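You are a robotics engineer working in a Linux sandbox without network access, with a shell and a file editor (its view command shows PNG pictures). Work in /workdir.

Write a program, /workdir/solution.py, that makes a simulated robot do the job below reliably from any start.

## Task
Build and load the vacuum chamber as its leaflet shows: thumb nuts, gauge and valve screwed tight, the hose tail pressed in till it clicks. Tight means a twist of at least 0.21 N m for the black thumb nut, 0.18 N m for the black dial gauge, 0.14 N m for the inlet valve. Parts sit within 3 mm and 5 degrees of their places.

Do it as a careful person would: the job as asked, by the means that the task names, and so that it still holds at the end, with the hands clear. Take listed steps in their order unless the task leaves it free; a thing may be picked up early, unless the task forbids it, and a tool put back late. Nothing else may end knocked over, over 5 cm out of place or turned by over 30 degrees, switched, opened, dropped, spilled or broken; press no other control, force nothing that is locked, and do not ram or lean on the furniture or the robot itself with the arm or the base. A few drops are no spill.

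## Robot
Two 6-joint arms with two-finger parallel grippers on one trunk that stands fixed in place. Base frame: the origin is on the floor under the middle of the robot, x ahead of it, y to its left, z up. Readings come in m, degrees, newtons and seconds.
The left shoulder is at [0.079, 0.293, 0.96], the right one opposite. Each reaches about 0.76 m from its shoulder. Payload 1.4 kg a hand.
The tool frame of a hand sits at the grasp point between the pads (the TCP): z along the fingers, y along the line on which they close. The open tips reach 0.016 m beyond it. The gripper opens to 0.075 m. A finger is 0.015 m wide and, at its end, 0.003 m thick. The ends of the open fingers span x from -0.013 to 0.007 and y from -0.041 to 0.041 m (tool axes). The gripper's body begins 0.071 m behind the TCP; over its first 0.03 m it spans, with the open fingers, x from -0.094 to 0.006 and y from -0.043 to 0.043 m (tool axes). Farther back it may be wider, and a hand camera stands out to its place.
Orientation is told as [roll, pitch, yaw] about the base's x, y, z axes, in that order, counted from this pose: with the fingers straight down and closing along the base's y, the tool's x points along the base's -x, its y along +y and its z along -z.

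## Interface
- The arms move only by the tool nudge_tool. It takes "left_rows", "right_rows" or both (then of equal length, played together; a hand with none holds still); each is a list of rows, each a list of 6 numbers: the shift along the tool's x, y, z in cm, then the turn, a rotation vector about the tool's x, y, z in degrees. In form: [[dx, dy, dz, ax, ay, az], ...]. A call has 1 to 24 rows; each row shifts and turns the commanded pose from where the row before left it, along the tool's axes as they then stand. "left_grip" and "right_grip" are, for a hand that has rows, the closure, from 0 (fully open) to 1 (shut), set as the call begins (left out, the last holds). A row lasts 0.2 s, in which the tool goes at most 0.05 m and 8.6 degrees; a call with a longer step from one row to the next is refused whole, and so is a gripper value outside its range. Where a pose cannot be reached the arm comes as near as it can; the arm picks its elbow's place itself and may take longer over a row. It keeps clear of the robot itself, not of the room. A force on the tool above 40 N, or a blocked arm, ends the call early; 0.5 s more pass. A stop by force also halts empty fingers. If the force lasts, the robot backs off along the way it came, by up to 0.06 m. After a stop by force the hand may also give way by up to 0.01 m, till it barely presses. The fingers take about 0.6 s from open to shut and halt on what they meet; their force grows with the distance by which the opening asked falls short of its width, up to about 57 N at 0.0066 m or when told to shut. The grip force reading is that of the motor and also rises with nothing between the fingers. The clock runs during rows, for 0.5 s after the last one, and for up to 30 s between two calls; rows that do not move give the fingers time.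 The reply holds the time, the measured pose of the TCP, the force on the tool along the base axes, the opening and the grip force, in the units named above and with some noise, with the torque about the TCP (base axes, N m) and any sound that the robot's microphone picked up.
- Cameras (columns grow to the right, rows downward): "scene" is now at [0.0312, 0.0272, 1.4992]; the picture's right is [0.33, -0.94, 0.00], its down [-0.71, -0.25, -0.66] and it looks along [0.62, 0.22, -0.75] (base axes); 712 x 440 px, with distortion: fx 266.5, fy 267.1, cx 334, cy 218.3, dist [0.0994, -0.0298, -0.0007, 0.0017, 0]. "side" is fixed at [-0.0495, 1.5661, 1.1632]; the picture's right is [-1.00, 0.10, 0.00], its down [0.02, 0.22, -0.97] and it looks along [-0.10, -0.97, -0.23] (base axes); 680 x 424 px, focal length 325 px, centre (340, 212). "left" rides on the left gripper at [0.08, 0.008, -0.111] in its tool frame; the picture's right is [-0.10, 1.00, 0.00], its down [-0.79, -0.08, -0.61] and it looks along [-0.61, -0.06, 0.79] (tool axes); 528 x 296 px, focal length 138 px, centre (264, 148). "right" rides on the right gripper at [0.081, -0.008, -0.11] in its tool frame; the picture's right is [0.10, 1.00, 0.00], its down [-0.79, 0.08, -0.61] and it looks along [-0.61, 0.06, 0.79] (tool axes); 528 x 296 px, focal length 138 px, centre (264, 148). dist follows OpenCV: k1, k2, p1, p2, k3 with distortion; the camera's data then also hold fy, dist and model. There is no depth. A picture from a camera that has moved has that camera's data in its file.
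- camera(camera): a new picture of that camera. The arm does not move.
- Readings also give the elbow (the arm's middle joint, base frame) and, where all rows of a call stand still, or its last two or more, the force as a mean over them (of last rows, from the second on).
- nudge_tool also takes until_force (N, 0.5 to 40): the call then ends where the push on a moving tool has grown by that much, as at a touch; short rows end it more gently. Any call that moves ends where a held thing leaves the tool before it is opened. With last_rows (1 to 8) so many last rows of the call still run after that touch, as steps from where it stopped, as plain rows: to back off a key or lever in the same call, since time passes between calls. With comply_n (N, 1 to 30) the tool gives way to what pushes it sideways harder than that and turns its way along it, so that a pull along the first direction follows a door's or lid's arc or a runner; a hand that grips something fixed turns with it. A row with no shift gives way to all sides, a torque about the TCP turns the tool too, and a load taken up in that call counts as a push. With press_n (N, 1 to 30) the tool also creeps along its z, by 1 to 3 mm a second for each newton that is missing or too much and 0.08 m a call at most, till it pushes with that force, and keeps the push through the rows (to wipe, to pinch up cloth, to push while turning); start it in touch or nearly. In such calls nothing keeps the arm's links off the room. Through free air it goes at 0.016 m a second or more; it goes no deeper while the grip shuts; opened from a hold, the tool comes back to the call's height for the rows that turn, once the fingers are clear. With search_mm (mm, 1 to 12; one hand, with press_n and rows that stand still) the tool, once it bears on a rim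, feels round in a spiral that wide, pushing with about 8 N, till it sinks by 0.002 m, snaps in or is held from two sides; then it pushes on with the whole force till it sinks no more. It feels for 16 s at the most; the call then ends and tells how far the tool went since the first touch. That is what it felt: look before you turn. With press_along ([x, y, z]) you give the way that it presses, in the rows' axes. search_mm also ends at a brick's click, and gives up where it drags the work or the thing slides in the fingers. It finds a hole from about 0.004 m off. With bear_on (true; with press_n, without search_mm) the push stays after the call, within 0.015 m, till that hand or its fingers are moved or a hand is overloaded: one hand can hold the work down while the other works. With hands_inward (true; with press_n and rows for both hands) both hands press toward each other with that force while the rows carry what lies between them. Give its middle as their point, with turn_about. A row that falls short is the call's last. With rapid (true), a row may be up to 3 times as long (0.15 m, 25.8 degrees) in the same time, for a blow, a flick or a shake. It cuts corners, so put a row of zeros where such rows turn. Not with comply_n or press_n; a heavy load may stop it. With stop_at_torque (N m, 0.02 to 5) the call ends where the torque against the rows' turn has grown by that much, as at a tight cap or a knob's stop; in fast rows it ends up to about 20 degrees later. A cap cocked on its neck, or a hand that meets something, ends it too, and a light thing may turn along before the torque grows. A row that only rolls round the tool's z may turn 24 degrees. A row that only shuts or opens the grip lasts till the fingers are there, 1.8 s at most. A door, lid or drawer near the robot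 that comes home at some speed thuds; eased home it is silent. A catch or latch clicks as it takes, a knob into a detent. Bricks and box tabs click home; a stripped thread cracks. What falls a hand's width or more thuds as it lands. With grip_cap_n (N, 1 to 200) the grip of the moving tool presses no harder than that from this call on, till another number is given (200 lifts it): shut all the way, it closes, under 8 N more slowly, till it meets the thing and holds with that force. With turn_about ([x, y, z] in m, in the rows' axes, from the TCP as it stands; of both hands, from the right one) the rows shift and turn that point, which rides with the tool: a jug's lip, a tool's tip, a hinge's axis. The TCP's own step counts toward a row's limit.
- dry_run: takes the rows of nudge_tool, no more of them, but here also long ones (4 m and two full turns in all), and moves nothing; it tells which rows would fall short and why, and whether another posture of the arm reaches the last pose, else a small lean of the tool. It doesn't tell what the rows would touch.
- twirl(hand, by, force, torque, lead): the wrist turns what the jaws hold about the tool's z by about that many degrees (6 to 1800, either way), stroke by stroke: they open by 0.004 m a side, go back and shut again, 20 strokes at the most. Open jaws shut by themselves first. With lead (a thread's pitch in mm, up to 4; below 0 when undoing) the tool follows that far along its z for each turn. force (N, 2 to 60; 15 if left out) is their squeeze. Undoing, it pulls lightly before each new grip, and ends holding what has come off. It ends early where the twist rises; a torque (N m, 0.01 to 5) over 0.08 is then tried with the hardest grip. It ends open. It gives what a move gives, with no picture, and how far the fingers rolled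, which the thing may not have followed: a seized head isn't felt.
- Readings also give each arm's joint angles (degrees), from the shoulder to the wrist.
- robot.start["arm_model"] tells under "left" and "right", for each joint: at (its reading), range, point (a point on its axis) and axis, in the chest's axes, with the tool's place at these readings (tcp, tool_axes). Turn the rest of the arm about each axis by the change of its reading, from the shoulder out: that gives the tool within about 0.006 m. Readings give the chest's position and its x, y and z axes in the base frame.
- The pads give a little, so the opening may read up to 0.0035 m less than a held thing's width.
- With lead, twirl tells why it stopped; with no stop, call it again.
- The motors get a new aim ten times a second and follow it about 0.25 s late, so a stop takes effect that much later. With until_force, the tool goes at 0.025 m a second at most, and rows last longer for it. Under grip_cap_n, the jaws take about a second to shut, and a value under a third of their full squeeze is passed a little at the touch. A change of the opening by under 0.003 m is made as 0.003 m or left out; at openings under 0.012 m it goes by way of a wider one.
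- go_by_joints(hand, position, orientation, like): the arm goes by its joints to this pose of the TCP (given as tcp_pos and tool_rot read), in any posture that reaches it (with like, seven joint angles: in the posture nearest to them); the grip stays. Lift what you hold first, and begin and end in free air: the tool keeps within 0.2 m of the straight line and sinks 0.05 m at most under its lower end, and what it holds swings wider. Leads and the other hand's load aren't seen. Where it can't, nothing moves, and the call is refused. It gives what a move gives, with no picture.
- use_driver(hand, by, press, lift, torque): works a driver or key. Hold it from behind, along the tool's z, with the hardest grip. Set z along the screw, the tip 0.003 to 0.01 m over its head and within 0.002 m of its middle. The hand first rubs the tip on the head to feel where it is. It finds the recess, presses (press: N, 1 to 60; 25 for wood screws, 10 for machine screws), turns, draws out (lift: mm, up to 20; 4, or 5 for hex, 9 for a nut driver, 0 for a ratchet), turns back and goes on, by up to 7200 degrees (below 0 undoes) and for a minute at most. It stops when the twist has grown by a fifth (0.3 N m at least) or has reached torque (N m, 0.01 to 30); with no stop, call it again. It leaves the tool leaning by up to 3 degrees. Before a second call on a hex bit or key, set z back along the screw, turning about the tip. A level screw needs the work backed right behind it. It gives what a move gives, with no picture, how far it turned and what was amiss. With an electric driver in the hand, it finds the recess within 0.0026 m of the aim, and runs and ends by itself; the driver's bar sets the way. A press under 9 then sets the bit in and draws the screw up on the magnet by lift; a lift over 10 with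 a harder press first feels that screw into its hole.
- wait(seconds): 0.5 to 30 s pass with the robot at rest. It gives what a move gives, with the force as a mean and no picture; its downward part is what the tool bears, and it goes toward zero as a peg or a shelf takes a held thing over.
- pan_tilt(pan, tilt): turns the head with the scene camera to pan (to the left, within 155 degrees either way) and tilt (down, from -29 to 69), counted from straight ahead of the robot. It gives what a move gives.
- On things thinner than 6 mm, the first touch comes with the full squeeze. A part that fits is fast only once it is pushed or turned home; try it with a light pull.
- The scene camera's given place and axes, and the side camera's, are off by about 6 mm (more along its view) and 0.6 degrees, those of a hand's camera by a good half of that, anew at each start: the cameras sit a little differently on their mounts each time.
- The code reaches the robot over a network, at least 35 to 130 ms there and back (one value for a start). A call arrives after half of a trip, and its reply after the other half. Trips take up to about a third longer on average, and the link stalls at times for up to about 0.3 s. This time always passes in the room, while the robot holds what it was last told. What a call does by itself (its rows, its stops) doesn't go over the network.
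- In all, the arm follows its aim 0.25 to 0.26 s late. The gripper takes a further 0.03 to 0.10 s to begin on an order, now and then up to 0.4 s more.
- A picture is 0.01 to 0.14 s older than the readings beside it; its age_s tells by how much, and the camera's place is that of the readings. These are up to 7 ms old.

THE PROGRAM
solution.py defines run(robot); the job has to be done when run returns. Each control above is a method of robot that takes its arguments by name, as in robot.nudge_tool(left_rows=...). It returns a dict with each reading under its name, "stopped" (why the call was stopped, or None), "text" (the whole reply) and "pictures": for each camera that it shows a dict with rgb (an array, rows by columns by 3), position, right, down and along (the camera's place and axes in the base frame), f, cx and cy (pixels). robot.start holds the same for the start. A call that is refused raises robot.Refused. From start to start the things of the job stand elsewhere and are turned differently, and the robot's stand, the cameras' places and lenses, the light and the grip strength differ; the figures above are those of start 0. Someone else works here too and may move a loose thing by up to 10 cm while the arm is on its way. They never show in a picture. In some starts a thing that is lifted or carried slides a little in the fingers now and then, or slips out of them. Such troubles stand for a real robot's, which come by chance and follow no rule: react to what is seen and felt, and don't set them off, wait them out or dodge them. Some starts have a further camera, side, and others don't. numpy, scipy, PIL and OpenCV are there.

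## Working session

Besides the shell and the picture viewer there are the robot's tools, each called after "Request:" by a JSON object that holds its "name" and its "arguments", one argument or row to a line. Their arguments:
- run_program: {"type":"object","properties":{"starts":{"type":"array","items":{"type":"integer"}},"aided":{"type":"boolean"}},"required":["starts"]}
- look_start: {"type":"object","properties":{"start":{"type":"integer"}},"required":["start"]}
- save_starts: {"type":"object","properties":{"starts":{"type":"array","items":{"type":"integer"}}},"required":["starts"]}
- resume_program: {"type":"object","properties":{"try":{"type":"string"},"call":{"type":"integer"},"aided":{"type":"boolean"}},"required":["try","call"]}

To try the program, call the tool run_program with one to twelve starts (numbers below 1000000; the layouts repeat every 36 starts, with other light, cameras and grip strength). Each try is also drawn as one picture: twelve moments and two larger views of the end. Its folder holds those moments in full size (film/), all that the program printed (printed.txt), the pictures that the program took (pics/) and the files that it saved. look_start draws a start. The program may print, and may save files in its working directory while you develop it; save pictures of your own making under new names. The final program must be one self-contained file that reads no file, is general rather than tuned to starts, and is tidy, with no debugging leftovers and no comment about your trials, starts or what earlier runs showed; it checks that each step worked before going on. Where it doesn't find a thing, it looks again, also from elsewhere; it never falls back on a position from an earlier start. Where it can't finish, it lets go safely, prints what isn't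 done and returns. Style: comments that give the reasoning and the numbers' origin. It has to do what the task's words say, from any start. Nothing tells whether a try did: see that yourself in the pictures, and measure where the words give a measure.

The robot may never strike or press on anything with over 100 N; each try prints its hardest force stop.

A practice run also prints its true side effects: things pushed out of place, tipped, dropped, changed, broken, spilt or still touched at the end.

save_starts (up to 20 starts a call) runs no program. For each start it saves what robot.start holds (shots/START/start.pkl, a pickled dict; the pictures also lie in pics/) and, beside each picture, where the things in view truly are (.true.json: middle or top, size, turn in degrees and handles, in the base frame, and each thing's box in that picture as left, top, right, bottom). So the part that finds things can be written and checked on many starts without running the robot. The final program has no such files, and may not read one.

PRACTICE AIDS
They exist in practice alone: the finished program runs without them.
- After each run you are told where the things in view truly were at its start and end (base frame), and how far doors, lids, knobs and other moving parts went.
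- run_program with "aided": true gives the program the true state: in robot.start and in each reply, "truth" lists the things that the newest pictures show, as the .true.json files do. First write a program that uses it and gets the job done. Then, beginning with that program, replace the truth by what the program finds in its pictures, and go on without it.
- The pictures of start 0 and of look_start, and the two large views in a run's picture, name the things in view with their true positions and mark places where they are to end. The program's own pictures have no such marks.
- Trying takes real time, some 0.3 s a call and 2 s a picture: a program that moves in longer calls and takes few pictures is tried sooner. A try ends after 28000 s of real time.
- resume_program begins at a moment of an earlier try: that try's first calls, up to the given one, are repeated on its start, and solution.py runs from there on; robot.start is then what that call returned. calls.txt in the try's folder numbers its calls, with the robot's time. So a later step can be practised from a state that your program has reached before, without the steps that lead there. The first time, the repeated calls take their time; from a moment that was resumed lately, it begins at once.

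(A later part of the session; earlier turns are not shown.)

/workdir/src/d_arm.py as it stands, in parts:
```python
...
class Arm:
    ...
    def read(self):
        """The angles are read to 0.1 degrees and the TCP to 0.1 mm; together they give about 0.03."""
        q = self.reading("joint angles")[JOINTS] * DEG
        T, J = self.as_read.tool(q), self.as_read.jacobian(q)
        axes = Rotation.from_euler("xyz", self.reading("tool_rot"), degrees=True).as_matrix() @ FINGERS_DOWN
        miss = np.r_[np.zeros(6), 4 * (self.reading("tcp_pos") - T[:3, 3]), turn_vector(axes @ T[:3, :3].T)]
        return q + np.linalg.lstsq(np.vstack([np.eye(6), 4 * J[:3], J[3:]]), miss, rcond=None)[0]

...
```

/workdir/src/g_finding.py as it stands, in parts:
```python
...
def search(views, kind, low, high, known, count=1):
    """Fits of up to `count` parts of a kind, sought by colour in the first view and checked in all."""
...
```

```bash
cd /workdir && cat src/l_arranging.py src/m_screwing.py
```

```text
# ---------------------------------------------------------------------------
# Arranging the table. The arms can circle a screw only within about 0.52 m of their
# shoulders, so the base is drawn near first, and parts in its way are set aside.
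# ---------------------------------------------------------------------------

BASE_RADIUS = 88 * MM
DRAG_RISE, DRAG_ROOM = 40 * MM, 5 * MM  # the fingers' way down to the spigot, and their room beside it
BOTHER = {"nut": 1.0, "cradle": 1.0, "sinker": 1.0, "tube": 3.0}  # of setting a part aside; the rest stay put


def segment_distance(points, start, ends):
    """The least level distance of any of the points from each way from `start` to one of `ends`."""
    ways, points = (ends - start)[:, None, :2], (points - start)[:, :2]
    share = np.clip(np.sum(points * ways, -1) / (np.sum(ways * ways, -1) + 1e-12), 0, 1)
    return norm(points - share[..., None] * ways).min(1)


class Arranging(Handling):
    def free_spots(self, thing, arms, reserved):
        """Places on the table for a part, roomy and handy for these arms, best first."""
        size = norm(thing.size) / 2 + 15 * MM if toppled(thing.T) else norm(thing.corners[:, :2]).max()
        nearest = max(self.front + size + 0.01, 0.29)  # any nearer, the hand meets the trunk
        spots = grid(np.arange(nearest, 0.68, 0.01), np.arange(-0.3, self.left_end - size, 0.01), TABLE)
        room = np.min([t.shadow_distance(spots) - 0.2 * t.bounds[1][2]
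                       for t in self.standing([thing]) + reserved], 0) - size
        cost = (0.02 / np.clip(room, 1e-6, 0.05)) ** 2 + norm(spots - thing.T[:3, 3]) / 0.25
        cost += np.max([(np.abs(reach_to(arm, spots) - 0.38) / 0.17) ** 3 for arm in arms], 0)
        return (spot for _, spot in cheapest(spots, np.where(room > 6 * MM, cost, np.inf), 0.04))

    def put_down(self, arm, T):
        way = upright_ways(arm, T @ inverse(arm.in_hand), LIFT)
        self.make_room(arm, way)
        self.go(arm, way[-1], 0.02)
        arm.move(arm.hover(arm.in_hand, T, 8 * MM))
        arm.swing_to(arm.in_hand[:3, 3], T[2, 3] + 3 * MM)
        arm.dip(arm.in_hand[:3, 3], T[2, 3] - 4 * MM)
        self.let_go(arm, shifted(T, (arm.part - T)[:3, 3] * [1, 1, 0]), LIFT + 10 * MM, SIDE_ROOM)

    def lay_by(self, arm):
        """Put the held part down wherever this grip allows."""
        thing = arm.held
        for spot, rest in itertools.product(itertools.islice(self.free_spots(thing, [arm], []), 8), thing.rests()):
            end = thing.laid_out(rest, spot, every=True), LIFT, SIDE_ROOM, self.standing()
            plan = best_plan([arm], thing, [end], [arm.grasp])
            if plan.arm:
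                return self.put_down(arm, plan.poses[0])
        raise Failed(f"no free place for the {thing.kind}")

    def set_aside(self, thing, reserved=(), onward=()):
        """Move a loose part to a free place, from where it is easy to take on to the `onward` end.

        A toppled part is righted on the way; failing that, it is laid so that it can be righted next.
        """
        here, moves, rests = self.on_table(thing), [], thing.rests()
        arm = best_plan(self.arms, thing, [here]).arm
        if not arm:
            raise Failed(f"neither hand can take the {thing.kind}")
        arms = [arm] + [best_plan(self.arms, thing, [end]).arm or arm for end in onward]
        own = int(np.argmax([max(rest[2] @ T[2, :3] for T in thing.alike(thing.T)) for rest in rests]))
        rests = rests[own if thing.kind in STEMMED else 0:own + 1]
        for spot in itertools.islice(self.free_spots(thing, arms, list(reserved)), 8):
            for rank, rest in enumerate(rests):
                better = [T for other in rests[:rank] for T in thing.laid_out(other, spot, every=True)]
                ends = [(better, LIFT, SIDE_ROOM, self.standing([thing]))] if better else onward
                for T in thing.laid_out(rest, spot):
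                    there = self.on_table(thing, T)
                    plan = best_plan([arm], thing, [here, there])
                    if plan.arm:
                        moves.append((plan.cost + best_plan(self.arms, thing, [there, *ends]).cost + 10 * rank, plan))
            cost, plan = min(moves, key=lambda move: move[0], default=(np.inf, None))
            if cost < np.inf:
                note("ASIDE", thing.kind, arm.side, plan.cost, cost, plan.grip.lean / DEG, fmt(thing.T), fmt(plan.poses[1]))  #dev
                self.take(plan, thing)
                self.put_down(arm, plan.poses[1])
                return self.locate(thing) if plan.grip.rough else None  # it may have settled otherwise
        raise Failed(f"no free place for the {thing.kind}")

    def in_the_way(self, thing, sites):
        """Whether the base would come too near a thing on its way to each site."""
        start = self.one("base").T[:3, 3]
        gap = segment_distance(apply(thing.T, thing.corners), start, np.vstack([start, sites])) - BASE_RADIUS
        return gap[1:] < min(12 * MM, gap[0] - 1 * MM)

    def sites(self):
        """Places for the base with their costs, the cheapest first."""
        base = self.one("base")
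        start = base.T[:3, 3]
        sites = np.vstack([start, grid(np.arange(self.front + 0.095, 0.6, 0.01), np.arange(-0.02, 0.22, 0.01), TABLE)])
        rods = sites[:, None] - start + apply(base.T, np.insert(RODS, 2, 0, axis=1) * MM)
        left, right = (reach_to(arm, rods) for arm in self.arms)
        # One arm has to circle each rod; the right one has to reach the middle with the tray's parts.
        cost = (np.maximum(np.minimum(left, right).max(1) - 0.47, 0) / 0.035) ** 2
        cost += (np.maximum(right.mean(1) - 0.53, 0) / 0.045) ** 2
        drag = 1 + norm(sites - start) / 0.15
        for thing in self.standing([base]):
            drag[self.in_the_way(thing, sites)] += BOTHER.get(thing.kind, np.inf)
        return cheapest(sites, cost + np.r_[0, drag[1:]], 0.025)

    def base_way(self, site):
        base = self.one("base")
        return [Thing("base", shifted(base.T, share * (site - base.T[:3, 3]))) for share in np.linspace(0, 1, 6)]

    def movable(self):
        """The parts that may be set aside; the nuts last, since they find room anywhere."""
        return sorted((t for t in self.things if t.kind in BOTHER), key=lambda t: (t.kind == "nut", t.T[0, 3]))

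    def homeless(self, site):
        """How many parts in the base's way would find no free place."""
        trial, count = copy.copy(self), 0
        trial.things = [copy.copy(thing) for thing in self.things]
        for thing in trial.movable():
            if trial.in_the_way(thing, site):
                spot = next(trial.free_spots(thing, [self.nearer_arm(thing)], self.base_way(site)), None)
                thing.T, count = (thing.T, count + 1) if spot is None else (flat(*spot), count)
        return count

    def clear_way(self, site):
        """Set aside what lies in the base's way, and what would be hard to take once the chamber stands at the site."""
        base, reserved = self.one("base"), self.base_way(site)
        chamber = Thing("chamber", flat(*site), [Round(86, (0, ROD_TOP))])
        for thing in self.movable():
            now, then = (best_plan(self.arms, thing, [(*self.on_table(thing)[:3], around_it)]).cost
                         for around_it in (self.standing(), self.standing([base]) + [reserved[-1], chamber]))
            if self.in_the_way(thing, site) or (then > now + 3 and list(self.free_spots(thing, self.arms, reserved))):
                self.persist(thing, lambda: self.set_aside(thing, reserved))

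    def drag_plan(self, site):
        base = self.one("base")
        way, grips, stages = site - base.T[:3, 3], grips_for("base"), self.base_way(site)
        things = [t for t in self.standing([base]) if not self.in_the_way(t, site)]
        for grip in grips:  # a pull that misses the middle twists the grip
            miss = norm(np.cross(unit(way), base.T[:3, :3] @ grip.T[:3, 3] * [1, 1, 0]))
            grip.cost = (grip.cost + miss / 0.025) * len(stages) / 2
        return best_plan(self.arms, base, [([t.T], DRAG_RISE, DRAG_ROOM, things + [t]) for t in stages], grips)

    def drag_base(self, site):
        """Slide the base by the wall of its spigot; it is too heavy to lift, and moves at about 15 N."""
        base, plan = self.one("base"), self.drag_plan(site)
        if not plan.arm:
            raise Failed("no way to draw the base near")
        note("DRAG", plan.arm.side, plan.cost, plan.grip.lean / DEG, (site - base.T[:3, 3]) * 1000, base.T[:3, :3] @ plan.grip.T[:3, 3] * 1000)  #dev
        self.reach_for(plan, base, DRAG_RISE, DRAG_ROOM)
        self.close_on(plan.arm, base, plan.grip)
        try:
            self.pull(plan.arm, base, site - base.T[:3, 3])
        finally:
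            plan.arm.rest(3)
            plan.arm.grip(plan.grip.width + 2 * DRAG_ROOM)
            plan.arm.rise(DRAG_RISE)
        self.find_again(base, plan.arm)

    def pull(self, arm, thing, way):
        """Go `way` in short stretches; the force is raised while the hand lags, and eased while it leads."""
        start, in_hand = arm.tool, inverse(arm.tool) @ thing.T
        middle, count = apply(in_hand, 20 * MM * EZ), int(norm(way) / 0.015) + 1
        last, push = np.zeros(6), np.r_[13 * unit(way), 0, 0, 0]
        for k in range(count):
            here, there = (shifted(start, way * share / count) for share in (k, k + 1))
            arm.follow(arm.timed(arm.line(there, here), 0.004), push=[last, push], at=middle)
            self.set_pose(thing, arm.tool @ in_hand)
            lag, twist = apply(there, middle) - apply(arm.tool, middle), turn_vector(there @ inverse(arm.tool))[2]
            note("    pull", push, lag * 1000, twist / DEG, arm.opening * 1000)  #dev
            last, push = push, push + np.r_[250 * lag[:2], 0, 0, 0, 5 * twist]
            if norm(push[:2]) > 28 or arm.opening < 1 * MM:
                raise Failed(f"the {thing.kind} does not follow the hand")

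    def measure_base(self):
        """Fit the base anew from both hands: all that follows is measured against it."""
        base, views = self.one("base"), []
        for arm in self.arms:
            out = unit((base.T[:3, 3] - arm.chain.root) * [1, 1, 0])
            axes = hand_axes(np.arctan2(out[1], out[0]), 35 * DEG)
            q = arm.chain.solve(pose(axes, base.T[:3, 3] - 0.07 * out + 0.21 * EZ))
            if arm.room(q) > 2 * DEG:
                self.make_room(arm, q[None])
                self.go(arm, q)
                views.append(self.look(arm))
        fit = self.fit(views, base, (6, 6, 1, 0.3, 0.3, 3), reaches=(5, 4, 3, 2, 1.5, 1.5))
        note("BASE", fmt(base.T), fmt(fit.T), fit.match)  #dev
        if fit.match < 0.35:
            raise Missing(base)
        self.set_pose(base, fit.T)


# ---------------------------------------------------------------------------
# Screwing and pressing. With the fingers upright the arms hardly reach the lid, so the
# hand stays leaned and circles the screw's axis, stroke by stroke.
# ---------------------------------------------------------------------------

TURNS = np.arange(-270, 271, 5) * DEG  # of the hand about a screw, counted from facing away from the shoulder
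QUICK, SLOW = 16 * DEG, 7.5 * DEG  # per row
# N m. Turning freely, the joints' friction reads 0 to 0.11; so a reading this much over "tight" proves it.
SURE_TWIST, AIMED_TWIST = 0.16, 0.20


class Thread:
    """How a kind of part is screwed: the twist that makes it tight (N m) and how that grows on its seat (N m a
    degree), pitch and way from where the thread takes it to just over its seat (mm), its pinch, the opening to
    swing back with (mm), and the turn after which its faces repeat (degrees; 0 for round)."""

    def __init__(self, tight, growth, pitch, way, pinch, opening, faces=0):
        self.tight, self.growth, self.pinch, self.faces = tight, growth / DEG, pinch, faces * DEG
        self.pitch, self.way, self.opening = pitch * MM / (2 * np.pi), way * MM, opening * MM


THREADS = {"nut": Thread(0.21, 0.007, 1.25, 7.1, (30, 4, 15), 52),
           "valve": Thread(0.14, 0.014, 1.3, 3.5, (19, 32, 43.7), 42),
           "gauge": Thread(0.18, 0.022, 1.3, 3.5, (22, 36, 52), 74, 90)}
RUNNING_SQUEEZE = 16  # N
BEAR_DOWN = pushing(-EZ, -EZ)


class Crank:
    """One arm's grip on an upright screw, and the range of turns that it can hold it at."""

    def __init__(self, arm, at, grip, space, opening):
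        self.arm, self.grip, self.at, self.lead, self.squeeze = arm, grip, at.copy(), np.zeros(3), 0
        out = at[:2] - arm.chain.root[:2]
        angles = np.arctan2(out[1], out[0]) + TURNS - yaw_of(grip.T @ pose(FINGERS_DOWN))
        q = np.stack([self.joints(angles), self.joints(angles, LIFT * EZ)])
        able = arm.room(q).min(0) > 5 * DEG
        able[able] = space.clearance(q[0, able], opening) > 2 * MM
        runs = [list(run) for good, run in itertools.groupby(range(len(angles)), lambda k: able[k]) if good]
        run = max(runs, key=lambda run: len(run) - 0.01 * abs(TURNS[run].mean()), default=[0])
        self.low, self.high = angles[run[0]], angles[run[-1]]
        self.span = self.high - self.low

    def joints(self, angles, shift=0.0):
        poses = np.tile(np.eye(4), (len(angles), 1, 1))
        poses[:, :3, :3], poses[:, :3, 3] = about(2, np.asarray(angles)), self.at + shift
        return self.arm.chain.solve(poses @ self.grip.T)

    @property
    def angle(self):
        middle = (self.low + self.high) / 2
        return middle + wrapped(yaw_of(self.arm.tool @ inverse(self.grip.T)) - middle)

    @property
    def point(self):
        return inverse(self.grip.T)[:3, 3]

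    @property
    def off_axis(self):
        return apply(self.arm.tool, self.point) - self.at

    def swing(self, to, shift, step, **options):
        """Circle the axis to an angle, `step` a row, and end `shift` from it."""
        count = int(max(abs(to - self.angle) / step, norm(shift - self.off_axis) / (4 * MM))) + 2
        speed = np.minimum(np.minimum(np.arange(count) + 1, count - np.arange(count)), 2.0)
        share = np.cumsum(speed) / speed.sum()
        path = self.joints(self.angle + share * (to - self.angle), self.off_axis + np.outer(share, shift - self.off_axis))
        if np.isnan(path).any():
            raise Failed(f"out of the {self.arm.side} arm's reach")
        self.arm.follow(path, at=self.point, rapid=True, **options)

    def swing_back(self, to, opening):
        """With open fingers. Each swing ends off the axis by much the same, so the next one is led by that."""
        self.arm.set_opening(opening)
        self.swing(to, self.lead, QUICK, wait=True)
        self.lead, self.squeeze = np.clip(self.lead - 0.6 * self.off_axis, -5 * MM, 5 * MM), 0
        self.centre(to)

    def centre(self, angle):
        lead = np.zeros(3)
        for _ in range(5):
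            note("     off", self.off_axis * 1000, (self.angle - angle) / DEG)  #dev
            if norm(self.off_axis[:2]) > 4.5 * MM:
                self.swing(angle, lead, SLOW)
                lead = lead - 0.6 * self.off_axis
            elif abs(self.off_axis[2]) > 4 * MM:
                self.arm.swing_to(self.point, self.at[2])
            else:
                return
        raise Failed(f"the {self.arm.side} hand does not get round the screw")


class Screwing(Arranging):
    def best_crank(self, thing):
        thread, things = THREADS[thing.kind], self.standing([thing])
        cranks = [Crank(arm, thing.T[:3, 3], Grip((0, 0), 90 * DEG, lean, *thread.pinch), Space(arm, things), thread.opening)
                  for arm in self.arms for lean in LEANS[1:]]
        crank = max(cranks, key=lambda crank: min(crank.span, 200 * DEG) - abs(crank.grip.lean - 20 * DEG))
        if crank.span < max(thread.faces + 10 * DEG, 25 * DEG):
            raise Failed(f"neither hand can turn the {thing.kind}")
        return crank

    def start_angle(self, crank, thing):
        """The farthest back that the fingers can take a screw."""
        faces = THREADS[thing.kind].faces
        return crank.high - ((crank.high - yaw_of(thing.T)) % faces if faces else 0)

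    def take_up(self, thing):
        """Bring the open fingers of the better hand round a screw."""
        crank, thread = self.best_crank(thing), THREADS[thing.kind]
        arm, angles = crank.arm, np.linspace(crank.low, crank.high, 7)
        note("CRANK", thing.kind, arm.side, crank.span / DEG, crank.grip.lean / DEG)  #dev
        self.make_room(arm, np.vstack([crank.joints(angles), crank.joints(angles, LIFT * EZ)]))
        arm.set_opening(thread.opening)
        self.go(arm, crank.joints([self.start_angle(crank, thing)], LIFT * EZ)[0])
        view = self.look(arm)
        correction = self.anchored(view, self.one("base"))
        yaws = np.arange(-24, 25, 8) * DEG if thread.faces else [0]
        fit = max((self.fit([view], thing, (0.5, 0.5, 2, 0.5, 0.5, 5), thing.T @ flat(yaw=yaw)) for yaw in yaws),
                  key=lambda fit: fit.match - 0.3 * abs(yaw_of(fit.T @ inverse(thing.T))))
        note("  screw", (fit.T[:3, 3] - thing.T[:3, 3]) * 1000, turn_vector(fit.T @ inverse(thing.T)) / DEG, fit.match, fit.seen)  #dev
        if fit.match > 0.25 * thing.plainness:  # else the grip will tell whether it is there
            thing.T = flat(*thing.T[:3, 3], yaw_of(fit.T))
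        crank.at = apply(inverse(correction), thing.T[:3, 3])
        crank.swing(self.start_angle(crank, thing), np.zeros(3), SLOW)
        crank.centre(self.start_angle(crank, thing))
        return crank

    def turn_by(self, crank, thing, angle, squeeze, step):
        """Turn a screw in by up to this angle, with a new grip if need be; returns the twist read at the end."""
        thread, arm = THREADS[thing.kind], crank.arm
        if crank.angle - crank.low < min(angle, 20 * DEG):
            crank.swing_back(self.start_angle(crank, thing), thread.opening)
        start, closing = crank.angle, squeeze != crank.squeeze
        angle, crank.squeeze = min(angle, start - crank.low), squeeze
        sink = np.clip(thing.slack, 0, thread.pitch * angle)
        if closing and not arm.at_ease:
            arm.rest()
        arm.set_opening(0)
        try:
            crank.swing(start - angle, crank.off_axis * [1, 1, 0] - sink * EZ, step, push=BEAR_DOWN, wait=closing,
                        hold=2 if step == SLOW else 0, grip_cap_n=squeeze)
        finally:
            thing.T = lifted(thing.T, -sink) @ flat(yaw=crank.angle - start)
            thing.slack -= thread.pitch * (start - crank.angle)
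            crank.at[2] -= sink
        note("   turned", thing.kind, (thread.way - thing.slack) / thread.pitch / DEG, "lag", (angle - start + crank.angle) / DEG, "Mz", arm.reading("moment")[2], "F", arm.reading("contact_force"), "off", crank.off_axis * 1000, arm.opening * 1000)  #dev
        if arm.opening < crank.grip.width - 5 * MM or norm(crank.off_axis[:2]) > 12 * MM:
            raise Failed(f"the fingers have slipped off the {thing.kind}")
        if thread.faces:  # its faces lie against the pads
            thing.T = nearest_turn(flat(*thing.T[:3, 3], crank.angle), thing.T, round(2 * np.pi / thread.faces))
        return arm.reading("moment")[2]

    def screw(self, thing, tighten=True):
        """Run a screw down with a grip that would slip before the thread strips, then tighten it in short steps.

        Returns how far it was turned.
        """
        thread, crank, slack = THREADS[thing.kind], self.take_up(thing), thing.slack
        while thing.slack > thread.pitch * 20 * DEG:
            self.turn_by(crank, thing, thing.slack / thread.pitch, RUNNING_SQUEEZE, QUICK)
        while tighten:
            if thing.slack < -thread.way - 3 * MM:  # it may not have followed the light grip at all
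                raise Failed(f"the {thing.kind} turns without getting tight")
            angle = np.clip((thread.tight + AIMED_TWIST - thing.twist) / thread.growth, 8 * DEG, 50 * DEG)
            thing.twist = self.turn_by(crank, thing, angle, FULL_SQUEEZE, SLOW)
            tighten = thing.twist < thread.tight + SURE_TWIST
        crank.arm.rest()
        crank.arm.grip(thread.opening)
        crank.arm.rise(LIFT)
        return (slack - thing.slack) / thread.pitch

    def press_home(self, tail):
        """Press the hose tail, which stands in the valve, harder and harder till it clicks."""
        poses, *rest = self.on_table(tail)
        grips = [Grip((0, 0), 0, lean, 8, 13.5, 30) for lean in LEANS]
        plan = best_plan(self.arms, tail, [(self.random.permutation(poses)[:12], *rest)], grips)  # each try differs
        if not plan.arm:
            raise Failed("neither hand can press the hose tail")
        arm, point = plan.arm, self.reach_for(plan, tail, side_room=6 * MM)[:3, 3]
        self.close_on(arm, tail, plan.grip)
        read, clicked = arm.read(), self.link.heard()
        for force in range(14, 51, 6):
            arm.bear(read, point, -force * EZ)
            clicked = self.link.heard("click", "snap")
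            note("   press", force, (arm.chain.tool(arm.read()) - arm.chain.tool(read))[:3, 3] * 1000, arm.reading("contact_force"), arm.opening * 1000)  #dev
            if clicked or norm(arm.reading("contact_force")) > 32:  # the robot stops at 40 N
                break
        arm.bear(read, point, 0 * EZ)
        fast = clicked or self.stands_pull(arm, tail)
        arm.rest()
        arm.grip(20 * MM)
        arm.rise(LIFT + 10 * MM)
        if not fast:
            raise Failed("the hose tail does not click in")

    def stands_pull(self, arm, tail):
        """Pull with so light a grip that the fingers slide up a tail that is fast; a loose one comes along."""
        other = self.other(arm)
        eyes = [arm] + [other] * self.watch(other, apply(tail.T, tail.corners), arm.tool @ arm.mount)
        arm.rest()
        arm.grip(16 * MM)
        arm.grip(0, grip_cap_n=2)
        arm.rise(8 * MM)
        views = [self.look(hand) for hand in eyes]
        for view in views:
            self.anchored(view, self.one("base"))
        home = self.one("valve").T @ pose(at=VALVE_TOP * MM * EZ)
        fit = max((self.fit(views, tail, (1, 1, 1, 2, 2, 1), lifted(home, by * MM), (2, 1.5, 1.5)) for by in range(0, 15, 2)),
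                  key=lambda fit: fit.match)
        note("   pulled", (fit.T - home)[:3, 3] * 1000, fit.match)  #dev
        return fit.T[2, 3] - home[2, 3] < 2 * MM
```

```bash
cd /workdir && cat > /tmp/st.py <<'E'
import re,glob,numpy as np
np.set_printoptions(precision=2,suppress=True,linewidth=200)
for f in sorted(glob.glob('runs/03[67]_*/notes.txt')):
    L=open(f).read().splitlines(); tray=[];base=[]
    for i,l in enumerate(L):
        if ' anchor ' in l:
            m,s=map(float,l.split()[-2:])
            nx=L[i+1] if i+1<len(L) else ''
            (tray if re.search(r'sight (blank|washer|ring|valve|gauge|tail)',nx) else base).append((m,s))
    t=np.array(tray).reshape(-1,2); b=np.array(base).reshape(-1,2)
    p=lambda x: np.percentile(x,[0,5,25,50,100]) if len(x) else ''
    print(f[5:16],'tray',len(t),p(t[:,0]),'base',len(b),p(b[:,0]))
E
python /tmp/st.py; grep -h " sight " runs/03[67]_*/notes.txt | sed 's/.*sight //' | awk '{k=$1; if($2=="gasket")k=k $2; print k, $(NF-1), $NF, $(NF-2)}' > /tmp/s.txt; python - <<'E'
import numpy as np,collections
np.set_printoptions(precision=2,suppress=True,linewidth=200)
D=collections.defaultdict(list)
for l in open('/tmp/s.txt'):
    k,*v=l.split(); D[k].append(list(map(float,v)))
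for k,v in D.items():
    v=np.array(v); print(k,len(v),'match',np.percentile(v[:,0],[0,5,25,50,100]),'seen',np.percentile(v[:,1],[0,25,50]),'yaw',np.percentile(abs(v[:,2]),[50,90,100]))
E
```

```text
036_start0/ tray 6 [0.74 0.74 0.74 0.76 0.78] base 86 [0.61 0.64 0.71 0.78 0.95]
036_start1/ tray 6 [0.67 0.67 0.69 0.73 0.75] base 224 [0.67 0.71 0.76 0.78 0.94]
036_start3/ tray 14 [0.61 0.64 0.66 0.69 0.75] base 188 [0.37 0.59 0.71 0.76 0.92]
036_start5/ tray 24 [0.58 0.59 0.67 0.69 0.92] base 279 [0.49 0.62 0.75 0.8  0.93]
036_start6/ tray 24 [0.71 0.71 0.74 0.77 0.96] base 208 [0.56 0.62 0.75 0.79 0.95]
036_start7/ tray 12 [0.55 0.56 0.65 0.67 0.7 ] base 82 [0.08 0.6  0.66 0.74 0.92]
037_start0/ tray 16 [0.72 0.73 0.75 0.76 0.96] base 160 [0.62 0.66 0.74 0.81 0.95]
037_start1/ tray 18 [0.67 0.68 0.73 0.76 0.94] base 120 [0.66 0.72 0.76 0.83 0.94]
037_start10 tray 8 [0.25 0.27 0.55 0.65 0.69] base 168 [0.5  0.63 0.71 0.77 0.97]
037_start15 tray 6 [0.63 0.63 0.64 0.66 0.67] base 48 [0.49 0.53 0.69 0.79 0.95]
037_start17 tray 18 [0.69 0.69 0.7  0.73 0.96] base 119 [0.56 0.7  0.77 0.8  0.95]
037_start7/ tray 20 [0.65 0.66 0.68 0.69 0.91] base 185 [0.57 0.59 0.69 0.79 0.93]
037_start8/ tray 2 [0.73 0.73 0.73 0.74 0.75] base 14 [0.74 0.74 0.79 0.8  0.95]
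base 39 match [0.28 0.41 0.62 0.71 0.82] seen [0.54 0.58 0.67] yaw [0.15 1.15 2.8 ]
blackgasket 28 match [0.88 0.88 0.91 0.94 0.98] seen [0.74 0.78 0.81] yaw [0.   0.01 0.1 ]
cradle 30 match [0.79 0.83 0.91 0.95 1.  ] seen [0.89 0.91 0.91] yaw [0.11 0.3  0.54]
blank 85 match [0.1  0.65 0.77 0.83 0.96] seen [0.56 0.82 0.82] yaw [0.88 2.34 5.97]
nut 56 match [0.47 0.7  0.88 0.9  0.99] seen [0.8  0.83 0.84] yaw [0. 0. 0.]
sinker 34 match [0.33 0.6  0.8  0.86 0.99] seen [0.78 0.93 0.93] yaw [0.16 0.45 1.58]
tube 20 match [0.06 0.1  0.51 0.68 0.76] seen [0.85 0.93 0.95] yaw [0.   0.02 0.03]
redgasket 21 match [0.34 0.97 0.98 0.98 1.  ] seen [0.85 0.89 0.91] yaw [0.   0.24 0.37]
lid 18 match [0.81 0.84 0.85 0.9  0.98] seen [0.78 0.8  0.82] yaw [0.08 0.19 0.28]
washer 34 match [0.59 0.69 0.77 0.83 0.94] seen [0.7  0.83 0.84] yaw [0.   0.   0.01]
ring 42 match [0.49 0.66 0.71 0.81 0.96] seen [0.61 0.61 0.61] yaw [0.   0.32 0.44]
valve 12 match [0.46 0.49 0.56 0.59 0.65] seen [0.75 0.78 0.8 ] yaw [0.33 1.52 2.22]
gauge 12 match [0.75 0.76 0.83 0.89 0.92] seen [0.64 0.78 0.85] yaw [0.47 0.83 0.89]
tail 18 match [0.55 0.65 0.73 0.76 0.93] seen [0.64 0.67 0.67] yaw [0.   1.22 4.34]
```

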